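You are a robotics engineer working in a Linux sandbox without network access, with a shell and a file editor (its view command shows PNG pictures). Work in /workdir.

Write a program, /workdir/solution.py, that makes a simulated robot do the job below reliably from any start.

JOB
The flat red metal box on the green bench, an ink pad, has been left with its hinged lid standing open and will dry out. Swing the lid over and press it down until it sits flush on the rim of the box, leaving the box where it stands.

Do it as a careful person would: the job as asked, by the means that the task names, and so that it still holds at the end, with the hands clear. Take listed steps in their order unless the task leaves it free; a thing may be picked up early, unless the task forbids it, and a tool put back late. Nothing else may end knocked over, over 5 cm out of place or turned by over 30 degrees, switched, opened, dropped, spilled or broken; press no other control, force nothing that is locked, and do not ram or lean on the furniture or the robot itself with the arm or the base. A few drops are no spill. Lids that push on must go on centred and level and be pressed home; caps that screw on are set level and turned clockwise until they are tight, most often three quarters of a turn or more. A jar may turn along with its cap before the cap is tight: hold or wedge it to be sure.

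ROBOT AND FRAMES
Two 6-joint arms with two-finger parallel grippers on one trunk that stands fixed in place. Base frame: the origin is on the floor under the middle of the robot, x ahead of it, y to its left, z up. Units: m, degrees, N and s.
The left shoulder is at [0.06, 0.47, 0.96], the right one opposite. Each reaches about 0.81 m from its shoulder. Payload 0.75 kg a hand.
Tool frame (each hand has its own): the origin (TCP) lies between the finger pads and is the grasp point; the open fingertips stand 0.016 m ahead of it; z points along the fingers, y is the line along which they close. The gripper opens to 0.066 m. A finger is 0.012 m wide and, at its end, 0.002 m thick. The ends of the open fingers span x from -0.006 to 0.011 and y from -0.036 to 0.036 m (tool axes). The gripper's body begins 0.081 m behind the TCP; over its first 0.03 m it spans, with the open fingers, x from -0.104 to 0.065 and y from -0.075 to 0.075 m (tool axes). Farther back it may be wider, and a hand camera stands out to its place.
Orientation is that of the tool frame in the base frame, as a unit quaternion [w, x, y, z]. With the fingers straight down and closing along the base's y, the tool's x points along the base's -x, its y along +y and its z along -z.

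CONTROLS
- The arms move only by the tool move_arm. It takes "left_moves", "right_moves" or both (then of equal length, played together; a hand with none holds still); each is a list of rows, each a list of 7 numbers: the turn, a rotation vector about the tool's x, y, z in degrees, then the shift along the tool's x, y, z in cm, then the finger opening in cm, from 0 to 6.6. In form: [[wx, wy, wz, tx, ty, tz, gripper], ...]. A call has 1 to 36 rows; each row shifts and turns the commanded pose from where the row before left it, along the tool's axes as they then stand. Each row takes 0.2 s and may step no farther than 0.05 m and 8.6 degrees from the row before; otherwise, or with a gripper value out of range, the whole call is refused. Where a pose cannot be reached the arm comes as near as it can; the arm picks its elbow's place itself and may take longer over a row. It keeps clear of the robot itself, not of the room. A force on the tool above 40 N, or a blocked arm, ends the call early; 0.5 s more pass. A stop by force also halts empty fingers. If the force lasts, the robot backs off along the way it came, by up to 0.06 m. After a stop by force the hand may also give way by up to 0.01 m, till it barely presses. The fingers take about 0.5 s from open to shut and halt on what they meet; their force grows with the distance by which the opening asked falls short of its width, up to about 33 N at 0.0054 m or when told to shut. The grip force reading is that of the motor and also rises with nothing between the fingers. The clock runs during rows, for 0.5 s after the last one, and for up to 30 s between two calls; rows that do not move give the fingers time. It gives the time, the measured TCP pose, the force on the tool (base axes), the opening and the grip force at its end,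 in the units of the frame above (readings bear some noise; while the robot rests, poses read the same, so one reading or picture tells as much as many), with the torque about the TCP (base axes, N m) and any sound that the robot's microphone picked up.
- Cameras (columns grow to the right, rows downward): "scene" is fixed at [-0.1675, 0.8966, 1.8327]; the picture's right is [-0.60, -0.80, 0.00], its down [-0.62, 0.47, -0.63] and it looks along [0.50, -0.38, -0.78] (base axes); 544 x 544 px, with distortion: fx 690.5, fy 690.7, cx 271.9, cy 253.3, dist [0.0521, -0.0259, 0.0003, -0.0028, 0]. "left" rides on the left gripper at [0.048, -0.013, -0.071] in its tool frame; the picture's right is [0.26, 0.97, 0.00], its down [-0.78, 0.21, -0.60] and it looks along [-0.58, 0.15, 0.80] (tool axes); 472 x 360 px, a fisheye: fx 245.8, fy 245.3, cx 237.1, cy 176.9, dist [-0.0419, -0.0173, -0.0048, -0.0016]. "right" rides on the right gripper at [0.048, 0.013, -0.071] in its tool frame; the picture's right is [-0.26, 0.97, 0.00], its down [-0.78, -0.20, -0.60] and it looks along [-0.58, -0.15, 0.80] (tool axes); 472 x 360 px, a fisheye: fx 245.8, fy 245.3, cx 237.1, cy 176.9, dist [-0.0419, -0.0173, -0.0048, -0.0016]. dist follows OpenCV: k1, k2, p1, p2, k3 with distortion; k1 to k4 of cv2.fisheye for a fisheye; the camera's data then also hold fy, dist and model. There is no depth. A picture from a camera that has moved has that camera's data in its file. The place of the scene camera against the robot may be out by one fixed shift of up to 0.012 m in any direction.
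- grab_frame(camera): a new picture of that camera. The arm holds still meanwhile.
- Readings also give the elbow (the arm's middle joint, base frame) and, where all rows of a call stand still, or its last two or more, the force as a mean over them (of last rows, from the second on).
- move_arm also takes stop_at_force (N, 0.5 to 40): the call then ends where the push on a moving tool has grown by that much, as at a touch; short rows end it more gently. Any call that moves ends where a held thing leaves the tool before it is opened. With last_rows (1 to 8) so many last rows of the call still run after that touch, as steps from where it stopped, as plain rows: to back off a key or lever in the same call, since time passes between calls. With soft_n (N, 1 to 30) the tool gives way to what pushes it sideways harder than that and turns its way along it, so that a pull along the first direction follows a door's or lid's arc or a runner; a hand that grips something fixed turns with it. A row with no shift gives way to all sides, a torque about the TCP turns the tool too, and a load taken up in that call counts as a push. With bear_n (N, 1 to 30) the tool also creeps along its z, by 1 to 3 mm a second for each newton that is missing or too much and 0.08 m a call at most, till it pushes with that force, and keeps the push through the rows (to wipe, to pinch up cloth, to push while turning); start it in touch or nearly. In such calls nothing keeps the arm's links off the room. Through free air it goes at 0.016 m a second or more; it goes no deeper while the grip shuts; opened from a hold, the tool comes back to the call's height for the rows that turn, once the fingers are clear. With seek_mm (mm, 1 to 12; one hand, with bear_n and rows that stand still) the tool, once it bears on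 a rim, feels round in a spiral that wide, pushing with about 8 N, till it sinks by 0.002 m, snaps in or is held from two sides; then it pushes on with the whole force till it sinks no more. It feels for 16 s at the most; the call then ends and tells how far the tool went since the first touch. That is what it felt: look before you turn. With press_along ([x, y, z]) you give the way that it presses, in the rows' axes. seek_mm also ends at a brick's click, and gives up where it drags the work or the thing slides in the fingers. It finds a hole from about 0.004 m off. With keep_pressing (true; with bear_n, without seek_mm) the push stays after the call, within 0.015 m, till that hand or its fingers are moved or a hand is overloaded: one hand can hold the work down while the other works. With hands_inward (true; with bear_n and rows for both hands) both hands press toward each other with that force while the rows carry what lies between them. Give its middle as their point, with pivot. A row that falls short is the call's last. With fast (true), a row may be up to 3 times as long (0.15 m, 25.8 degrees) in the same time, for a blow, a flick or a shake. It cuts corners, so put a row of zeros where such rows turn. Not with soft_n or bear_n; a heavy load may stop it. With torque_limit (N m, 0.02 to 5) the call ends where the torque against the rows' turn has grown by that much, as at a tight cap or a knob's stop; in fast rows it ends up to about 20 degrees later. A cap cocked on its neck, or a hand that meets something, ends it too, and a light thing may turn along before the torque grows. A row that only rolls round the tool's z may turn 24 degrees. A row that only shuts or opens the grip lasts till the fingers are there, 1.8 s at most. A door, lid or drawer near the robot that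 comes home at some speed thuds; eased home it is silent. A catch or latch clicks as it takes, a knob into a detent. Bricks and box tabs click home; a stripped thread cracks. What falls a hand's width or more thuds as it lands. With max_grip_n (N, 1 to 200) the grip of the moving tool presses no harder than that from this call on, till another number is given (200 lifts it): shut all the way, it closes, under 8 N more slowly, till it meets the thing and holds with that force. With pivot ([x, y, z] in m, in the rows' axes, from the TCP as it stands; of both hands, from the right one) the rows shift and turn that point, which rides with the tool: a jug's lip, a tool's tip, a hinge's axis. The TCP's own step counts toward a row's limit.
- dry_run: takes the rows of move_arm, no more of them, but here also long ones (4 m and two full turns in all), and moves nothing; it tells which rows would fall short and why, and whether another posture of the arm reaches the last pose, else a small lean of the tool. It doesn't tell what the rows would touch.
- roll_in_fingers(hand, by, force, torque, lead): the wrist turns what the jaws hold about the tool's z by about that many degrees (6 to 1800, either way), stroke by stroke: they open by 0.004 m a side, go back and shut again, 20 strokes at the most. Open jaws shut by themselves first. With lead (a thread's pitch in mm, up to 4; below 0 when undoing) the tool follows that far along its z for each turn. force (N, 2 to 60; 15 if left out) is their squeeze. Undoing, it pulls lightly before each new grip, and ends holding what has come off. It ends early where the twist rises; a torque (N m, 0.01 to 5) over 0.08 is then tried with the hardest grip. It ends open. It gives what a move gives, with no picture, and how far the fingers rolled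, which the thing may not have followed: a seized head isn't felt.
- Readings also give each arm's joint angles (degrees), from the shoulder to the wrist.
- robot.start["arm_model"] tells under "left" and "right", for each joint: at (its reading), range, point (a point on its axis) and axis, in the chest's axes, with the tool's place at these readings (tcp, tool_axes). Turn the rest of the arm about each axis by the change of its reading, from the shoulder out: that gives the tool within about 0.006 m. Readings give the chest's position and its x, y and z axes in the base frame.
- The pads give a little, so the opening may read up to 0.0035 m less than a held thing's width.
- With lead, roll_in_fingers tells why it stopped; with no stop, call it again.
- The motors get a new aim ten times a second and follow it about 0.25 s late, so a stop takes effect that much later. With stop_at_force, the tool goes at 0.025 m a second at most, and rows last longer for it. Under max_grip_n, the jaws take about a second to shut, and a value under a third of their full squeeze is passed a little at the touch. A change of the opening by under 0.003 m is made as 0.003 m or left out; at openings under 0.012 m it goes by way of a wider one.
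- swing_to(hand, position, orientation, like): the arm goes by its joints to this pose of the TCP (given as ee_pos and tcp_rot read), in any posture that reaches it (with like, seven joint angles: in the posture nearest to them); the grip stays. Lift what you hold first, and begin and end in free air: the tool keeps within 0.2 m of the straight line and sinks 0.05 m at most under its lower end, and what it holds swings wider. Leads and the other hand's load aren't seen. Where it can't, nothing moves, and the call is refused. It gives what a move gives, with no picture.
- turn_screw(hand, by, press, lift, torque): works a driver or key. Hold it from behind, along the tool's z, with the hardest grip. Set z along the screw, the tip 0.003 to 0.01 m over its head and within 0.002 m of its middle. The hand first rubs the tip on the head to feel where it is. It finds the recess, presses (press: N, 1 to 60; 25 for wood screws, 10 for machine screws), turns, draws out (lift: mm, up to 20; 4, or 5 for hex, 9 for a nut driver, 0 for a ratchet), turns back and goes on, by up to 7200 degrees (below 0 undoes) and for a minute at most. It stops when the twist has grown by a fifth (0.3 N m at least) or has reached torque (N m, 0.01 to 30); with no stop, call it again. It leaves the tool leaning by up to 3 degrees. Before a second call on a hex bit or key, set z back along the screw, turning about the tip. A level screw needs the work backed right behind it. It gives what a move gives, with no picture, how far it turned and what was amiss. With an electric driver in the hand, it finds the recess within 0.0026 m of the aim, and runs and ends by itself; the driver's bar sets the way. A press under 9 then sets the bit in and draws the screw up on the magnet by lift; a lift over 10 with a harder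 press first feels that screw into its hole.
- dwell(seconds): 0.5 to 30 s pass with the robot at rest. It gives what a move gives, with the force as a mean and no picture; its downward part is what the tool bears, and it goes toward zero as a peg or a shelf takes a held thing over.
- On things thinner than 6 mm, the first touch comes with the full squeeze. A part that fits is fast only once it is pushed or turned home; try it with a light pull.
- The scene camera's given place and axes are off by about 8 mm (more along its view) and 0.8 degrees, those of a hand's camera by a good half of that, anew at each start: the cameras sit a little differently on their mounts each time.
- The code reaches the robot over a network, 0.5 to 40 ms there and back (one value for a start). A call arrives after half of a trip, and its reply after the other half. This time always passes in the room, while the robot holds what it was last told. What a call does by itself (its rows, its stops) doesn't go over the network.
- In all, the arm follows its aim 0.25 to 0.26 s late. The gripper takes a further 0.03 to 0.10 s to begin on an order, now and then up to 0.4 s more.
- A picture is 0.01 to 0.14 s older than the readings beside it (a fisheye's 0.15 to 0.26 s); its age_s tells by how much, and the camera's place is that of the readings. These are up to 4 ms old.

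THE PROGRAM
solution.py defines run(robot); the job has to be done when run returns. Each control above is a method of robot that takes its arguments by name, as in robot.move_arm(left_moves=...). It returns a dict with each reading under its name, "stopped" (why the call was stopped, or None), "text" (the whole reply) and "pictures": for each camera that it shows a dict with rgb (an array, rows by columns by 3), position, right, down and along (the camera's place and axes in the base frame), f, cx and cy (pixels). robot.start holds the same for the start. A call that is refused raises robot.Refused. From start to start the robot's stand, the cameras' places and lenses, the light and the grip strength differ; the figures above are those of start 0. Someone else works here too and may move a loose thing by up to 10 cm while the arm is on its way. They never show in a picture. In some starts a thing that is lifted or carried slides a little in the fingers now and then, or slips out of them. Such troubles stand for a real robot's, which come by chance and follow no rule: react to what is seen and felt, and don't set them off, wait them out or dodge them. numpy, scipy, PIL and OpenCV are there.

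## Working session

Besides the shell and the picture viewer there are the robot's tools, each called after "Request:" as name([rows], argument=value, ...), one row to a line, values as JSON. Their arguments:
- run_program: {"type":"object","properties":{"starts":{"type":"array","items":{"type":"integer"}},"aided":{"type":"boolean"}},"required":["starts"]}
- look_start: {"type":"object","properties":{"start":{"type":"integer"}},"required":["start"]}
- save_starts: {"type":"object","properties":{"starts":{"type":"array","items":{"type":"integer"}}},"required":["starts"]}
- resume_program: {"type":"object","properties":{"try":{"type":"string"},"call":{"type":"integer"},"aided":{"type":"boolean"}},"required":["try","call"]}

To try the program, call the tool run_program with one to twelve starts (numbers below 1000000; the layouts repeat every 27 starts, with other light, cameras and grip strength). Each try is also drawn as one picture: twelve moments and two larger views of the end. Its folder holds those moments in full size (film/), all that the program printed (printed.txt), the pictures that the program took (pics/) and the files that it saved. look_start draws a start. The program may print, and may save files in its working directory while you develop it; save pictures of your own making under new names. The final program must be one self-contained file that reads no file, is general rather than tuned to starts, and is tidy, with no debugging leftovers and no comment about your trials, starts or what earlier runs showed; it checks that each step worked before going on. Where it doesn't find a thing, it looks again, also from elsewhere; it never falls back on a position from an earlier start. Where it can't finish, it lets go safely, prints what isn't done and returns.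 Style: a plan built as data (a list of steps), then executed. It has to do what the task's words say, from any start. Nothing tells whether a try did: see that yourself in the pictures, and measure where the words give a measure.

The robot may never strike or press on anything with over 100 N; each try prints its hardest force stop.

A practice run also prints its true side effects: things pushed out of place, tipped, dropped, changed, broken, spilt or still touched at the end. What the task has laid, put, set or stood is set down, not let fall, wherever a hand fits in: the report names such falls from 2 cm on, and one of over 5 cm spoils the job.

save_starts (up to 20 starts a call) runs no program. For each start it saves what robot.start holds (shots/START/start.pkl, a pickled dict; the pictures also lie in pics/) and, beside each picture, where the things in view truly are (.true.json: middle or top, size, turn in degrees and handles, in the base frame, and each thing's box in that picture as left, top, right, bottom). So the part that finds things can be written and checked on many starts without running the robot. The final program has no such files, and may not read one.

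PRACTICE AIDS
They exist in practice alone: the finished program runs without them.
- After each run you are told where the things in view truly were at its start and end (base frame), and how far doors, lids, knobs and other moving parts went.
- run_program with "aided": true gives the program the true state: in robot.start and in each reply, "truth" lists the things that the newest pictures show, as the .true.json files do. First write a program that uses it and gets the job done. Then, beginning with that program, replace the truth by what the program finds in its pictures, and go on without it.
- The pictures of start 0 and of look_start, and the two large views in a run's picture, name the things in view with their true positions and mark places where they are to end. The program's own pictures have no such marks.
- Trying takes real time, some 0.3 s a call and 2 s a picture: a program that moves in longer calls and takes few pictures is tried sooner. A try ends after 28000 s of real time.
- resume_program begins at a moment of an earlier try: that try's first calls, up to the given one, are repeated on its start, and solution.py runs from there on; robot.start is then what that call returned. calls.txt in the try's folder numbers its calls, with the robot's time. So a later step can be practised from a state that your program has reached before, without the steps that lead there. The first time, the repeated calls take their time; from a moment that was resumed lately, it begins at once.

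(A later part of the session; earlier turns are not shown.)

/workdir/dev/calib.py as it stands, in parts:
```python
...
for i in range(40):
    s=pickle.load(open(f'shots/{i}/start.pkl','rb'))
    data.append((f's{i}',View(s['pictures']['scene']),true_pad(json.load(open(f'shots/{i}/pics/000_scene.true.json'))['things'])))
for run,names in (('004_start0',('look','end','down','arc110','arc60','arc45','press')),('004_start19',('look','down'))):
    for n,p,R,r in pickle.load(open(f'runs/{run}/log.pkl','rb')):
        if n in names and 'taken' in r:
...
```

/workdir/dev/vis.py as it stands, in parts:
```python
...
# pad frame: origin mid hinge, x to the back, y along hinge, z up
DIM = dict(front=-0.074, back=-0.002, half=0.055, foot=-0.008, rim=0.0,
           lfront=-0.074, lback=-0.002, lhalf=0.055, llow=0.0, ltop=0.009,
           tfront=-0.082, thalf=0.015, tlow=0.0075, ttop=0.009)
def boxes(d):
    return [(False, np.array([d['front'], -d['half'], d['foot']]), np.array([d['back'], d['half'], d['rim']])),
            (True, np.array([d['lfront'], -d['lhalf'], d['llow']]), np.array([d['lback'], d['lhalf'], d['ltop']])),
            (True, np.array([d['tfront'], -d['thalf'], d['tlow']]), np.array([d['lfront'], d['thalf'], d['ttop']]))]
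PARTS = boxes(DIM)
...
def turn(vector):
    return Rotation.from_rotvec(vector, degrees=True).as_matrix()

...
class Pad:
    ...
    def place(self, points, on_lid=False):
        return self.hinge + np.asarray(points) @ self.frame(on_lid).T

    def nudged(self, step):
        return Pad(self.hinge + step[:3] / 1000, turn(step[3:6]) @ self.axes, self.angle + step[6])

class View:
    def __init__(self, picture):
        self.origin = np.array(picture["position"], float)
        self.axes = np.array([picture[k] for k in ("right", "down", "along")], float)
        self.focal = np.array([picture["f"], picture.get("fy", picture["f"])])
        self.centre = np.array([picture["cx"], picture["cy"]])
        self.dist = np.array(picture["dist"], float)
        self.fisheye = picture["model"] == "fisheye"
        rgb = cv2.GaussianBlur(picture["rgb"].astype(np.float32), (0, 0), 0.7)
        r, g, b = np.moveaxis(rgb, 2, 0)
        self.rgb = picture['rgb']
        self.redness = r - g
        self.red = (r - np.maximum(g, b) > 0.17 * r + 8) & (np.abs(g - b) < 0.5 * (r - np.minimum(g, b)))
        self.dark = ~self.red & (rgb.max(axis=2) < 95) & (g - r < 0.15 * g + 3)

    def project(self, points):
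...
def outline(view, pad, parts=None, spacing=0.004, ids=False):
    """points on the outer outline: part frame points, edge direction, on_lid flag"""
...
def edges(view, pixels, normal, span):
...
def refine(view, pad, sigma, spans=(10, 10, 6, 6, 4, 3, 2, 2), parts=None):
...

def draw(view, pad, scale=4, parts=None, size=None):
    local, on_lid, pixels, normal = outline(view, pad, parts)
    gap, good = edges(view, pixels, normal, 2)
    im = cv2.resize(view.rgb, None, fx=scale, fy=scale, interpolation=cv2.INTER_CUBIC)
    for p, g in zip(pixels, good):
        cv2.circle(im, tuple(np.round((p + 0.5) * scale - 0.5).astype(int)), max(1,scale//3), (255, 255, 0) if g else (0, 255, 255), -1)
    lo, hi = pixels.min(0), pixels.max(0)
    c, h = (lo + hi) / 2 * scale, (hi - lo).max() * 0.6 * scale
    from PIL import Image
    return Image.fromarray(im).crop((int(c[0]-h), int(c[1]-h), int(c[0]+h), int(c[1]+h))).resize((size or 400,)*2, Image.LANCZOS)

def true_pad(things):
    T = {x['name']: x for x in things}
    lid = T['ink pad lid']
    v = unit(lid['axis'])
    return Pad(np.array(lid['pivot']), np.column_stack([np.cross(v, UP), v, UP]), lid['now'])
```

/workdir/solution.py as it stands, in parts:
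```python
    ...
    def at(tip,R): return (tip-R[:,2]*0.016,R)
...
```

View /workdir/dev/a.png

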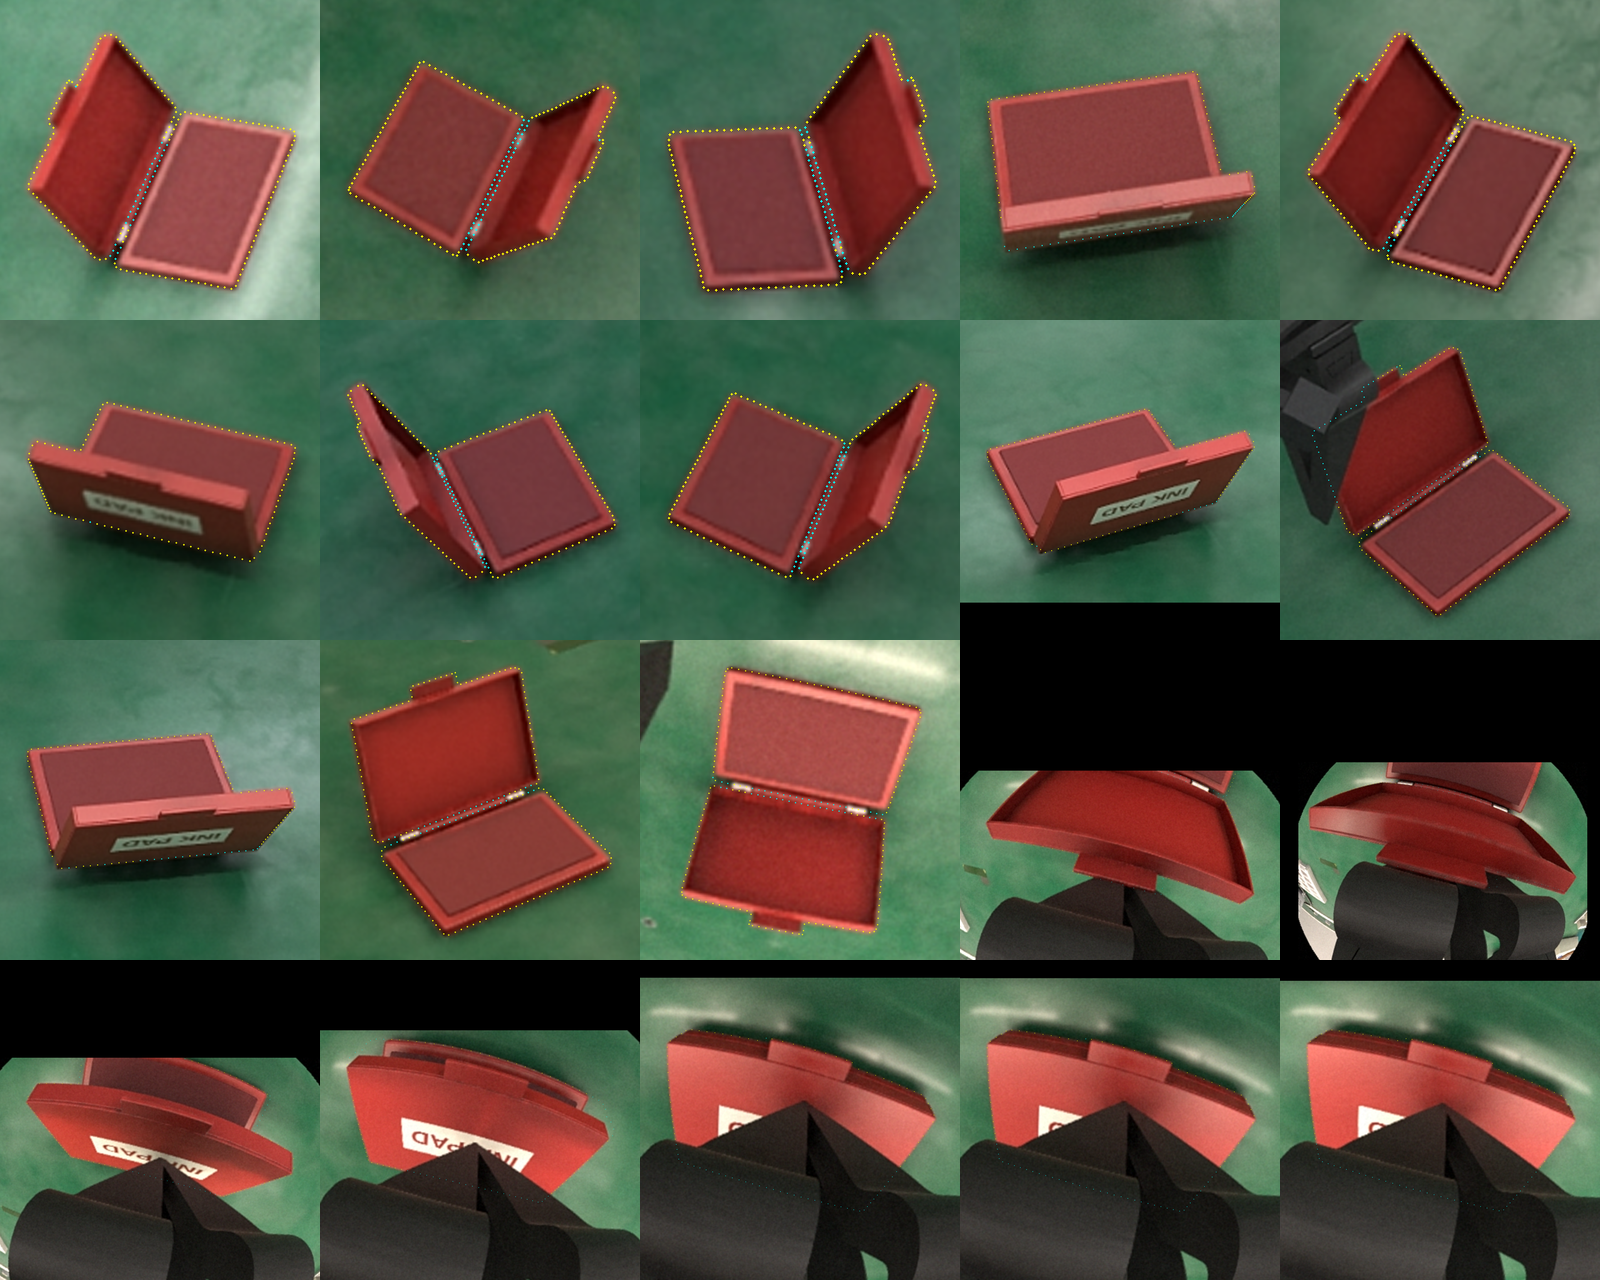

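```bash
cd /workdir; cat > dev/dims.py <<'E'
import sys; sys.path.insert(0,'dev')
from vis import *
import vis,pickle,json,glob
np.set_printoptions(precision=2,suppress=True,linewidth=170)
data=[]
for i in range(40):
    if i in (12,20): continue
    s=pickle.load(open(f'shots/{i}/start.pkl','rb'))
    data.append([f's{i}',View(s['pictures']['scene']),true_pad(json.load(open(f'shots/{i}/pics/000_scene.true.json'))['things'])])
for run,names in (('004_start0',('look','end','down','arc110','arc60','arc30','press')),('004_start19',('look','down'))):
    for n,p,R,r in pickle.load(open(f'runs/{run}/log.pkl','rb')):
        if n in names and 'taken' in r:
            for c,pic in r['pictures'].items():
                if c!='scene': data.append([run+n,View(pic),true_pad(r['truth'])])
for d in data: d[2]=refine(d[1],d[2],[30,30,30,5,5,5,0.05],spans=(25,25,16,10,10,6,6,4,3,2,2))[0]
D=dict(DIM); keys=[k for k in D if k not in('half',)]
bias=0
for it in range(8):
    H=np.eye(len(keys)+1)*0.3; g=np.zeros(len(keys)+1); parts=boxes(D); tot=[]
    for d in data:
        view=d[1]
        d[2]=pad=refine(view,d[2],[100,100,100,20,20,20,0.01],spans=(3,2),parts=parts)[0]
        local,on,px,nr,idx,share=outline(view,pad,parts,ids=True)
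        gap,good=edges(view,px,nr,2); gap=gap-bias
        def seen(p,P):
            lo,hi=(np.array([q[n] for q in P])[idx] for n in (1,2)); l=lo+share*(hi-lo)
            return (view.project(np.where(on[:,None],p.place(l,True),p.place(l)))*nr).sum(1)
        s0=seen(pad,parts)
        A=np.column_stack([(seen(pad.nudged(0.01*e),parts)-s0)/0.01 for e in np.eye(7)[:6]])
        B=np.column_stack([(seen(pad,boxes({**D,k:D[k]+1e-5}))-s0)/0.01 for k in keys]+[np.ones(len(s0))])
        w=good/(1+(gap/0.6)**2)
        Ai=np.linalg.inv(A.T@(A*w[:,None])+1e-6*np.eye(6))
        Bp=B-A@Ai@(A.T@(B*w[:,None]))
        H+=Bp.T@(Bp*w[:,None]); g+=Bp.T@(w*gap); tot+=list(gap[good])
    st=np.linalg.solve(H,g)
    for k,x in zip(keys,st): D[k]+=x/1000
    bias+=st[-1]
    print(it,np.median(np.abs(tot)).round(3),{k:round(float(v)*1000,1) for k,v in D.items()},round(bias,2))
E
python3 dev/dims.py
```

```text
0 0.184 {'front': -74.3, 'back': -2.6, 'half': 55.0, 'foot': -7.4, 'rim': -1.1, 'lfront': -74.7, 'lback': -2.1, 'lhalf': 55.3, 'llow': 0.7, 'ltop': 10.4, 'tfront': -82.8, 'thalf': 14.0, 'tlow': 8.7, 'ttop': 10.3} -0.07
1 0.129 {'front': -74.1, 'back': -2.4, 'half': 55.0, 'foot': -7.3, 'rim': -1.6, 'lfront': -74.8, 'lback': -2.2, 'lhalf': 55.3, 'llow': 1.1, 'ltop': 10.9, 'tfront': -82.9, 'thalf': 14.0, 'tlow': 9.0, 'ttop': 10.8} -0.12
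2 0.149 {'front': -73.9, 'back': -2.0, 'half': 55.0, 'foot': -7.2, 'rim': -2.0, 'lfront': -74.7, 'lback': -2.2, 'lhalf': 55.2, 'llow': 1.4, 'ltop': 11.3, 'tfront': -82.7, 'thalf': 13.9, 'tlow': 9.4, 'ttop': 11.3} -0.17
3 0.184 {'front': -73.8, 'back': -1.8, 'half': 55.0, 'foot': -7.2, 'rim': -2.1, 'lfront': -74.7, 'lback': -2.2, 'lhalf': 55.2, 'llow': 1.5, 'ltop': 11.5, 'tfront': -82.7, 'thalf': 13.9, 'tlow': 9.6, 'ttop': 11.4} -0.18
4 0.191 {'front': -73.7, 'back': -1.8, 'half': 55.0, 'foot': -7.2, 'rim': -2.1, 'lfront': -74.7, 'lback': -2.2, 'lhalf': 55.2, 'llow': 1.5, 'ltop': 11.6, 'tfront': -82.7, 'thalf': 13.9, 'tlow': 9.7, 'ttop': 11.5} -0.18
5 0.191 {'front': -73.7, 'back': -1.8, 'half': 55.0, 'foot': -7.3, 'rim': -2.2, 'lfront': -74.6, 'lback': -2.2, 'lhalf': 55.2, 'llow': 1.5, 'ltop': 11.5, 'tfront': -82.7, 'thalf': 13.9, 'tlow': 9.6, 'ttop': 11.5} -0.19
6 0.2 {'front': -73.7, 'back': -1.7, 'half': 55.0, 'foot': -7.3, 'rim': -2.2, 'lfront': -74.7, 'lback': -2.2, 'lhalf': 55.2, 'llow': 1.6, 'ltop': 11.6, 'tfront': -82.7, 'thalf': 13.9, 'tlow': 9.7, 'ttop': 11.5} -0.19
7 0.194 {'front': -73.8, 'back': -1.7, 'half': 55.0, 'foot': -7.3, 'rim': -2.2, 'lfront': -74.7, 'lback': -2.2, 'lhalf': 55.2, 'llow': 1.5, 'ltop': 11.5, 'tfront': -82.7, 'thalf': 13.9, 'tlow': 9.6, 'ttop': 11.5} -0.19
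```

```bash
cd /workdir; cat > dev/kin.py <<'E'
import numpy as np
from scipy.spatial.transform import Rotation as Rot
class Kin:
    def __init__(s,m):
        s.at=np.array(m['at']); s.pt=np.array(m['point'])+[0,0,0.96]; s.ax=np.array(m['axis']); s.tcp=np.array(m['tcp'])+[0,0,0.96]; s.R=Rot.from_matrix(np.array(m['tool_axes']).T).as_matrix()
    def fk(s,q):
        p,R=s.tcp,s.R
        for j in range(6,-1,-1):
            M=Rot.from_rotvec(s.ax[j]*(q[j]-s.at[j]),degrees=True).as_matrix()
            p=s.pt[j]+M@(p-s.pt[j]); R=M@R
        return p,R
    def ik(s,p,R,q):
        q=np.array(q,float)
        for _ in range(15):
            p0,R0=s.fk(q); e=np.r_[p-p0,0.3*Rot.from_matrix(R@R0.T).as_rotvec()]
            J=[]
            for d in np.eye(7):
                p1,R1=s.fk(q+0.01*d); J.append(np.r_[p1-p0,0.3*Rot.from_matrix(R1@R0.T).as_rotvec()]/0.01)
            q+=np.clip(np.linalg.lstsq(np.array(J).T,e,rcond=1e-6)[0],-15,15)
        return q
def pose(r,h):
    q=r[h+'_tcp_rot']; return np.array(r[h+'_ee_pos']), Rot.from_quat([q[1],q[2],q[3],q[0]]).as_matrix()
if __name__=='__main__':
    import pickle
    np.set_printoptions(precision=2,suppress=True,linewidth=170)
    for st in (0,19):
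        S=pickle.load(open(f'shots/{st}/start.pkl','rb')); K=Kin(S['arm_model']['left']); last=K.at
        for n,p,R,r in pickle.load(open(f'runs/004_start{st}/log.pkl','rb')):
            if 't' not in r: continue
            qm=K.ik(*pose(r,'left'),r['left_joint angles']); qc=K.ik(p,R,qm)
            i=[0,1,3,4,5,6]
            print(f'{n:8s}','dq',(qc-last)[i],'err',(qm-qc)[i],'fk',(qm-r['left_joint angles'])[i].round(1)); last=qc
E
python3 dev/kin.py
```

```text
look     dq [-31.35  25.51 -15.87  -0.02 -10.28   9.25] err [-0.08 -0.88  1.21  0.46  0.04 -0.78] fk [-0.1 -0.   0.1  0.1 -0.  -0.1]
over     dq [ -5.3   32.36 -48.42  -0.     4.06  -5.57] err [-0.1  -0.21  0.56  0.37  0.46 -0.19] fk [ 0.   0.1 -0.1 -0.   0.1 -0. ]
down     dq [ -0.     2.92   7.87   0.   -10.79  -0.  ] err [-0.13 -0.45  0.01  0.55  0.23 -0.35] fk [-0.  -0.   0.1 -0.  -0.2 -0.1]
arc110   dq [ 0.54 -6.71 11.25 -0.13 -4.54  0.59] err [-0.26  2.41 -0.51  0.61  0.55 -0.52] fk [ 0.   0.  -0.  -0.1  0.   0. ]
arc100   dq [ 0.24 -2.5   3.87 -0.06 -1.37  0.26] err [-0.24  2.54 -0.64  0.74  0.68 -0.57] fk [-0.   0.1 -0.2 -0.   0.2 -0.1]
arc90    dq [ 0.26 -2.38  3.94 -0.07 -1.56  0.29] err [-0.16  2.61 -0.7   0.76  0.55 -0.51] fk [ 0.  0. -0.  0. -0. -0.]
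arc75    dq [ 0.42 -3.18  5.81 -0.11 -2.63  0.49] err [-0.26  2.38 -0.65  0.84  0.62 -0.68] fk [ 0.   0.  -0.1 -0.   0.  -0. ]
arc60    dq [ 0.44 -2.53  5.42 -0.13 -2.89  0.52] err [-0.18  2.55 -0.99  0.73  0.77 -0.54] fk [-0.1 -0.   0.  -0.  -0.   0.1]
arc45    dq [ 0.42 -1.74  4.79 -0.14 -3.05  0.52] err [-0.2   2.29 -0.6   0.81  0.51 -0.63] fk [ 0.1 -0.   0.1 -0.  -0.1 -0. ]
arc30    dq [ 0.37 -0.83  3.93 -0.13 -3.09  0.48] err [-0.12  2.25 -0.71  0.85  0.65 -0.61] fk [-0.  -0.1  0.  -0.   0.   0.1]
arc15    dq [ 0.28  0.11  2.87 -0.12 -2.97  0.39] err [-0.15  1.76 -1.09  0.86  0.6  -0.69] fk [ 0.   0.  -0.  -0.  -0.1 -0. ]
press    dq [ 0.16  0.78  1.63 -0.09 -2.4   0.25] err [-0.25  0.55 -1.02  0.91  0.46 -0.77] fk [-0.   0.1 -0.1 -0.1  0.1  0.1]
press    dq [ 0.    0.69  0.11 -0.02 -0.8   0.02] err [-0.27 -0.24 -0.81  0.98  0.7  -0.84] fk [-0.  -0.   0.   0.1 -0.1 -0.1]
press    dq [ 0.    0.7   0.08 -0.02 -0.79  0.02] err [-0.21 -0.95 -0.72  0.86  0.86 -0.72] fk [ 0. -0. -0. -0. -0.  0.]
press    dq [ 0.    0.72  0.06 -0.02 -0.78  0.02] err [-0.21 -1.71 -0.64  0.98  0.73 -0.88] fk [-0.1 -0.1  0.   0.1 -0.  -0.1]
press    dq [ 0.    0.73  0.04 -0.02 -0.77  0.02] err [-0.11 -2.4  -0.66  0.85  0.84 -0.65] fk [ 0.  -0.   0.  -0.1  0.   0.2]
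up       dq [-0.   -8.64 -2.39  0.19 11.04 -0.26] err [-0.11  2.06  0.68  0.81 -0.2  -0.6 ] fk [ 0.  -0.   0.1 -0.   0.  -0. ]
look     dq [  2.19 -10.49  -0.85   0.85  23.32   1.97] err [-0.28  2.49 -0.05  0.37 -0.13 -0.55] fk [-0.  0.  0. -0.  0. -0.]
look     dq [ -7.62  32.1  -28.02   0.19  -8.77  -9.36] err [ 0.06 -0.32  0.01  0.05  0.2   0.13] fk [ 0.  -0.1  0.3 -0.1 -0.1  0.1]
over     dq [-11.63   6.82   2.12  -0.11 -41.93 -17.71] err [ 0.13 -0.5   0.52  0.    0.64  0.48] fk [ 0.   0.  -0.1 -0.1  0.2  0.1]
down     dq [ 0.    4.66  4.55  0.01 -9.21 -0.01] err [-0.34 -1.32 -1.11  0.24 -0.2   0.16] fk [-0.  -0.1  0.2  0.1 -0.2 -0.1]
arc110   dq [ 1.53 -5.54  9.26 -1.69 -3.7   2.64] err [-0.29  1.91 -0.31  0.41  0.16 -0.18] fk [-0.  -0.  -0.   0.1  0.1 -0.1]
arc100   dq [ 0.66 -2.1   3.23 -0.8  -1.11  1.22] err [-0.42  2.04 -0.63  0.4   0.26 -0.18] fk [-0.  -0.  -0.   0.2  0.1 -0.1]
arc90    dq [ 0.72 -1.94  3.25 -0.94 -1.27  1.42] err [-0.24  2.06 -0.67  0.53  0.52 -0.34] fk [-0.  -0.   0.1  0.  -0.   0. ]
arc75    dq [ 1.15 -2.48  4.71 -1.69 -2.15  2.47] err [-0.19  2.21 -0.79  0.5   0.59 -0.4 ] fk [-0.  -0.1  0.1  0.  -0.  -0.2]
arc60    dq [ 1.17 -1.83  4.31 -2.04 -2.36  2.87] err [-0.2   2.32 -1.14  0.46  0.7  -0.3 ] fk [ 0.1  0.  -0.1 -0.   0.   0. ]
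arc45    dq [ 1.11 -1.07  3.71 -2.38 -2.47  3.2 ] err [-0.21  2.17 -0.82  0.48  0.37 -0.19] fk [-0.   0.   0.1 -0.  -0.1  0. ]
arc30    dq [ 0.95 -0.26  2.93 -2.67 -2.47  3.42] err [-0.25  2.07 -0.71  0.61  0.42 -0.47] fk [-0.  -0.1 -0.   0.2  0.  -0.1]
arc15    dq [ 0.71  0.55  2.01 -2.84 -2.35  3.43] err [-0.16  1.49 -0.97  0.65  0.69 -0.51] fk [ 0.1  0.   0.  -0.  -0.1  0.1]
press    dq [ 0.4   1.04  1.01 -2.51 -1.88  2.88] err [-0.32  0.47 -0.8   1.08  0.66 -1.  ] fk [-0.   0.   0.   0.2 -0.1 -0.2]
press    dq [-0.    0.72 -0.04 -0.7  -0.65  0.73] err [-0.15 -0.2  -0.64  0.6   0.6  -0.57] fk [ 0.1 -0.  -0.1 -0.2  0.   0.2]
press    dq [-0.    0.73 -0.07 -0.74 -0.63  0.77] err [-0.12 -0.75 -0.28  0.22  0.27 -0.19] fk [-0.  -0.   0.1 -0.3 -0.2  0.3]
press    dq [-0.    0.74 -0.09 -0.79 -0.62  0.82] err [-0.12 -0.57 -0.3   0.65  0.36 -0.57] fk [-0.  -0.   0.  -0.1 -0.1  0.2]
press    dq [-0.    0.75 -0.11 -0.84 -0.6   0.87] err [-0.05 -1.15 -0.24  0.85  0.81 -0.79] fk [ 0.1 -0.  -0.  -0.1  0.1  0.2]
up       dq [ 0.   -9.1  -0.44  7.95  9.17 -8.38] err [-0.08  2.03  0.31 -0.   -0.52  0.23] fk [ 0.  -0.1  0.1 -0.  -0.1 -0. ]
look     dq [  3.23   8.3  -40.34  12.77  64.23  -0.64] err [-0.15 -0.72  0.71 -0.14 -0.56 -0.31] fk [-0.  -0.  -0.1  0.   0.   0.1]
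```

```bash
cd /workdir; python3 - <<'E'
s=open('dev/vis.py').read()
a=s.index('DIM = dict'); b=s.index('def boxes')
s=s[:a]+'''DIM = dict(front=-0.074, back=-0.002, half=0.055, foot=-0.0077, rim=-0.001,
           lfront=-0.0745, lback=-0.002, lhalf=0.055, llow=0.0005, ltop=0.0105,
           tfront=-0.0825, thalf=0.014, tlow=0.0088, ttop=0.0105)
'''+s[b:]
s=s.replace("        self.dark = ","        self.green = g - r > 0.12 * g + 2\n        self.dark = ")
a=s.index('def draw(')
s=s[:a]+'''def silhouette(view, pad):
    """The pad's shape as this view would show it."""
    mask = np.zeros(view.red.shape, np.uint8)
    grid = np.array(np.meshgrid(*[(0, 0.5, 1)] * 3)).reshape(3, -1).T
    for on_lid, low, high in PARTS:
        pixels = view.project(pad.place(low + grid * (high - low), on_lid))
        cv2.fillConvexPoly(mask, cv2.convexHull(np.round(pixels * 8).astype(np.int32)), 1, shift=3)
    return mask

def agreement(view, pad, blob=None):
    mask = silhouette(view, pad).astype(bool)
    near = cv2.dilate(mask.astype(np.uint8), np.ones((15, 15))).astype(bool) if blob is None else blob
    hit = (mask & view.red).sum()
    return hit / max(1, hit + (mask & view.green).sum() + (near & view.red & ~mask).sum())

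def level_pad(middle, heading, angle):
    axes = turn([0, 0, heading])
    return Pad(middle + axes[:, 0] * 0.038, axes, angle)

def on_level(view, pixel, height):
    ray = view.ray(pixel)
    return view.origin + ray * (height - view.origin[2]) / min(ray[2], -1e-3)

def search(view, height, plausible=lambda p: True, sigma=(30, 30, 20, 3, 3, 10, 15)):
    joined = cv2.morphologyEx(view.red.astype(np.uint8), cv2.MORPH_CLOSE, np.ones((7, 7)))
    count, labels, stats, centroids = cv2.connectedComponentsWithStats(joined)
    results = []
    for n in range(1, count):
        middle = on_level(view, centroids[n], height + 0.015)
        area = stats[n, cv2.CC_STAT_AREA] * (np.linalg.norm(middle - view.origin) / view.focal[0]) ** 2
        if not (0.0015 < area < 0.025 and plausible(middle)):
            continue
        middle[2] = height
        blob = labels == n
        margin = int(0.6 * stats[n, 2:4].max())
        x, y, w, h = stats[n, :4]
        evidence = np.pad(np.where(blob, 1.0, -1.0 * view.green).astype(np.float32), margin)[y:y + h + 2 * margin, x:x + w + 2 * margin]
        guesses = []
        for heading in range(0, 360, 15):
            for angle in (0, 40, 75, 110):
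                pad = level_pad(middle, heading, angle)
                mask = silhouette(view, pad)
                mx, my, mw, mh = cv2.boundingRect(mask)
                if not (0 < mh <= evidence.shape[0] and 0 < mw <= evidence.shape[1]):
                    continue
                scores = cv2.matchTemplate(evidence, mask[my:my + mh, mx:mx + mw].astype(np.float32), cv2.TM_CCORR)
                _, score, _, (sx, sy) = cv2.minMaxLoc(scores)
                pixel = view.project(middle[None])[0] + [x - margin + sx - mx, y - margin + sy - my]
                guesses.append((score - 0.1 * mask.sum(), level_pad(on_level(view, pixel, height), heading, angle)))
        guesses.sort(key=lambda g: -g[0])
        for _, pad in guesses[:6]:
            pad, q = refine(view, pad, sigma)
            if q:
                q['iou'] = agreement(view, pad, blob)
                q['score'] = q['iou'] * q['inl'] / max(q['good'], 1)
                results.append((q['score'], pad, q))
    results.sort(key=lambda r: -r[0])
    return results

'''+s[a:]
open('dev/vis.py','w').write(s)
E
cat > dev/t_search.py <<'E'
import sys,time; sys.path.insert(0,'dev')
from vis import *
import pickle,json,os
np.set_printoptions(precision=1,suppress=True,linewidth=170)
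for i in sorted(map(int,os.listdir('shots'))):
    s=pickle.load(open(f'shots/{i}/start.pkl','rb')); tp=true_pad(json.load(open(f'shots/{i}/pics/000_scene.true.json'))['things'])
    t=time.time(); v=View(s['pictures']['scene']); R=search(v,0.768); t=time.time()-t
    if not R: print(i,'none'); continue
    sc,pad,q=R[0]
    yaw=lambda p:Rotation.from_matrix(p.axes@tp.axes.T).as_rotvec(degrees=True)
    wrong=[(round(r[0],2),int(yaw(r[1])[2]),int(r[1].angle)) for r in R if abs(yaw(r[1])[2])>15][:1]
    print(i,round(t,2),round(sc,2),round(q['iou'],2),(pad.hinge-tp.hinge)*1000,yaw(pad),round(pad.angle,1),q['n'],q['good'],q['inl'],wrong)
E
python3 dev/t_search.py
```

```text
0 0.18 0.98 0.99 [15.  12.8  6.9] [ 0.3 -0.3  0.7] 111.3 195 157 155 [(np.float64(0.52), -90, 73)]
1 0.17 0.98 0.99 [-6.9 -1.1  4.4] [-0.9  0.3  0.3] 110.4 195 137 136 [(np.float64(0.7), 90, 68)]
2 0.3 0.98 1.0 [-152.6  696.1    3.5] [  1.6  -5.6 -93.6] 123.0 109 55 54 [(np.float64(0.98), -93, 123)]
3 0.25 0.97 0.97 [-63.8  -5.1  -4.3] [   0.     0.4 -180. ] 1.3 82 47 47 [(np.float64(0.97), -179, 1)]
4 0.16 0.99 0.99 [ 16.3 -26.9 -19.3] [ 0.5  0.6 -0.9] 111.3 196 153 153 [(np.float64(0.54), -92, 71)]
5 0.17 1.0 1.0 [-2.   3.4 -3.5] [-0.1  0.2  0. ] 110.2 113 112 112 [(np.float64(0.92), 179, -3)]
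6 0.29 1.0 1.0 [10.7  7.9 11. ] [ 0.7 -0.5 -0.5] 109.9 192 137 137 [(np.float64(0.6), -94, 110)]
7 0.16 0.99 0.99 [-15.1   2.3  -5.5] [-1.3 -0.6  0.3] 110.0 194 137 137 [(np.float64(0.66), -91, 21)]
8 0.17 0.97 0.99 [-1.7 -4.6 -4.1] [-1.7  0.2  0.1] 110.0 194 141 139 [(np.float64(0.72), 89, 78)]
9 0.16 0.97 0.99 [-15.2  14.9  -1.6] [-1.   0.5  0.3] 109.7 194 135 133 [(np.float64(0.68), 89, 66)]
10 0.16 1.0 1.0 [-10.9  -3.6   1.5] [ 0.5 -0.1 -0. ] 110.0 115 115 115 [(np.float64(0.89), 178, -2)]
11 0.17 1.0 1.0 [ 9.3  1.6 -4.7] [-0.6 -0.4 -0.4] 110.4 110 103 103 [(np.float64(0.86), -179, -4)]
12 0.25 1.0 1.0 [-28.5   3.1   4.2] [ 0.2 -0.1 -0.7] 111.0 112 108 108 [(np.float64(0.86), 179, -2)]
13 0.16 1.0 1.0 [-13.6  -3.5  11.2] [-0.1  0.9 -0.2] 109.7 117 108 108 [(np.float64(0.9), 177, 2)]
14 0.28 0.99 1.0 [ 2.3  4.9 -6. ] [-0.3 -1.5  0.2] 110.5 115 103 102 [(np.float64(0.91), -177, 0)]
15 0.24 0.99 0.99 [-15.9  -9.9   7.6] [-0.1 -0.6  0.7] 111.1 118 85 85 [(np.float64(0.82), -178, 0)]
16 0.16 1.0 1.0 [ 0.2 -0.8  2.3] [ 0.  -0.2  0.3] 110.4 116 85 85 [(np.float64(0.91), -177, 0)]
17 0.24 1.0 1.0 [-19.1  -3.7  -0.7] [ 0.7 -0.4  0.1] 110.4 114 96 96 [(np.float64(0.89), 179, 0)]
18 0.16 1.0 1.0 [-5.9 -7.6 -4.5] [ 0.  -0.1 -0.6] 110.5 118 92 92 [(np.float64(0.88), 176, -2)]
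19 0.23 0.99 1.0 [ -7.6   9.2 -10.1] [-1.  -0.3 -0. ] 110.2 118 111 110 [(np.float64(0.81), -179, 0)]
20 0.26 1.0 1.0 [ -5.4 -19.3   1.1] [-0.6 -0.7  0.2] 111.2 111 104 104 [(np.float64(0.92), -179, -3)]
21 0.26 1.0 1.0 [ -2.4 -11.8   4.9] [-0.6 -1.  -0.5] 112.1 129 95 95 [(np.float64(0.97), 179, 0)]
22 0.16 0.98 0.98 [-20.9   8.6   0.7] [-0.7  0.   0.2] 110.8 123 106 106 [(np.float64(0.76), -177, -4)]
23 0.22 0.92 0.99 [ 18.1 -12.7  19.5] [ 0.8 -1.9  0.1] 112.1 196 132 123 []
24 0.25 1.0 1.0 [ 1.6 -6.4  2.1] [-0.4 -0.9  0.7] 110.8 127 112 112 [(np.float64(0.88), -179, 6)]
25 0.23 0.95 0.97 [  6.3   6.  -11.6] [ 0.8  0.  -1.2] 110.2 120 95 93 [(np.float64(0.82), 176, 0)]
26 0.19 0.99 1.0 [7.4 9.  6.2] [ 0.4 -0.5 -1. ] 110.8 108 102 101 [(np.float64(0.98), 178, 11)]
27 0.23 1.0 1.0 [-21.6  -3.8   8. ] [-0.2  0.5  0.4] 110.4 115 96 96 [(np.float64(0.88), -178, 2)]
28 0.16 0.99 0.99 [-13.8   3.7  -2.4] [-1.1  0.8 -0.2] 109.7 193 137 137 [(np.float64(0.7), 89, 80)]
29 0.28 0.98 0.99 [9.6 4.9 1.3] [ 1.1 -0.2  0.4] 110.8 196 157 156 [(np.float64(0.9), -101, 126)]
30 0.23 0.95 0.99 [-9.6 12.8 -4.4] [ 1.3 -0.7 -0.1] 111.8 196 154 148 []
31 0.16 0.95 0.99 [-13.2   1.8   9.5] [-0.6 -0.3  0.8] 110.8 195 145 139 [(np.float64(0.67), 89, 60)]
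32 0.23 0.94 0.97 [ 3.6 -4.4 11. ] [ 1.5 -8.5 -1.6] 123.8 119 84 81 [(np.float64(0.93), 179, -5)]
33 0.41 0.98 1.0 [ -980.3 -1505.3    -5.5] [  17.8   15.7 -177.5] -4.0 99 88 86 [(np.float64(0.98), -177, -3)]
34 0.17 0.96 0.99 [23.7  0.6 15.5] [ 0.6 -0.3  0.4] 111.1 195 144 140 [(np.float64(0.57), 89, 47)]
35 0.31 0.99 0.99 [-14.3  18.7  -4.1] [ 0.6 -0.6  0.4] 111.1 196 152 152 [(np.float64(0.81), 88, -12)]
36 0.16 0.99 0.99 [26.3  4.9  7.8] [-1.   0.5 -0.7] 109.6 194 137 137 [(np.float64(0.69), 88, 67)]
37 0.16 1.0 1.0 [-18.5  -6.   -9.4] [ 0.1  0.2 -0.4] 109.7 118 114 114 [(np.float64(0.82), 177, -8)]
38 0.25 0.97 0.97 [-75.3   4.8  -8.6] [-12.6   1.4 179.5] -3.0 88 64 64 [(np.float64(0.97), 179, -2)]
39 0.16 1.0 1.0 [-26.8   0.3  -8.9] [ 0.   0.3 -0.3] 110.0 116 94 94 [(np.float64(0.85), -177, -4)]
```

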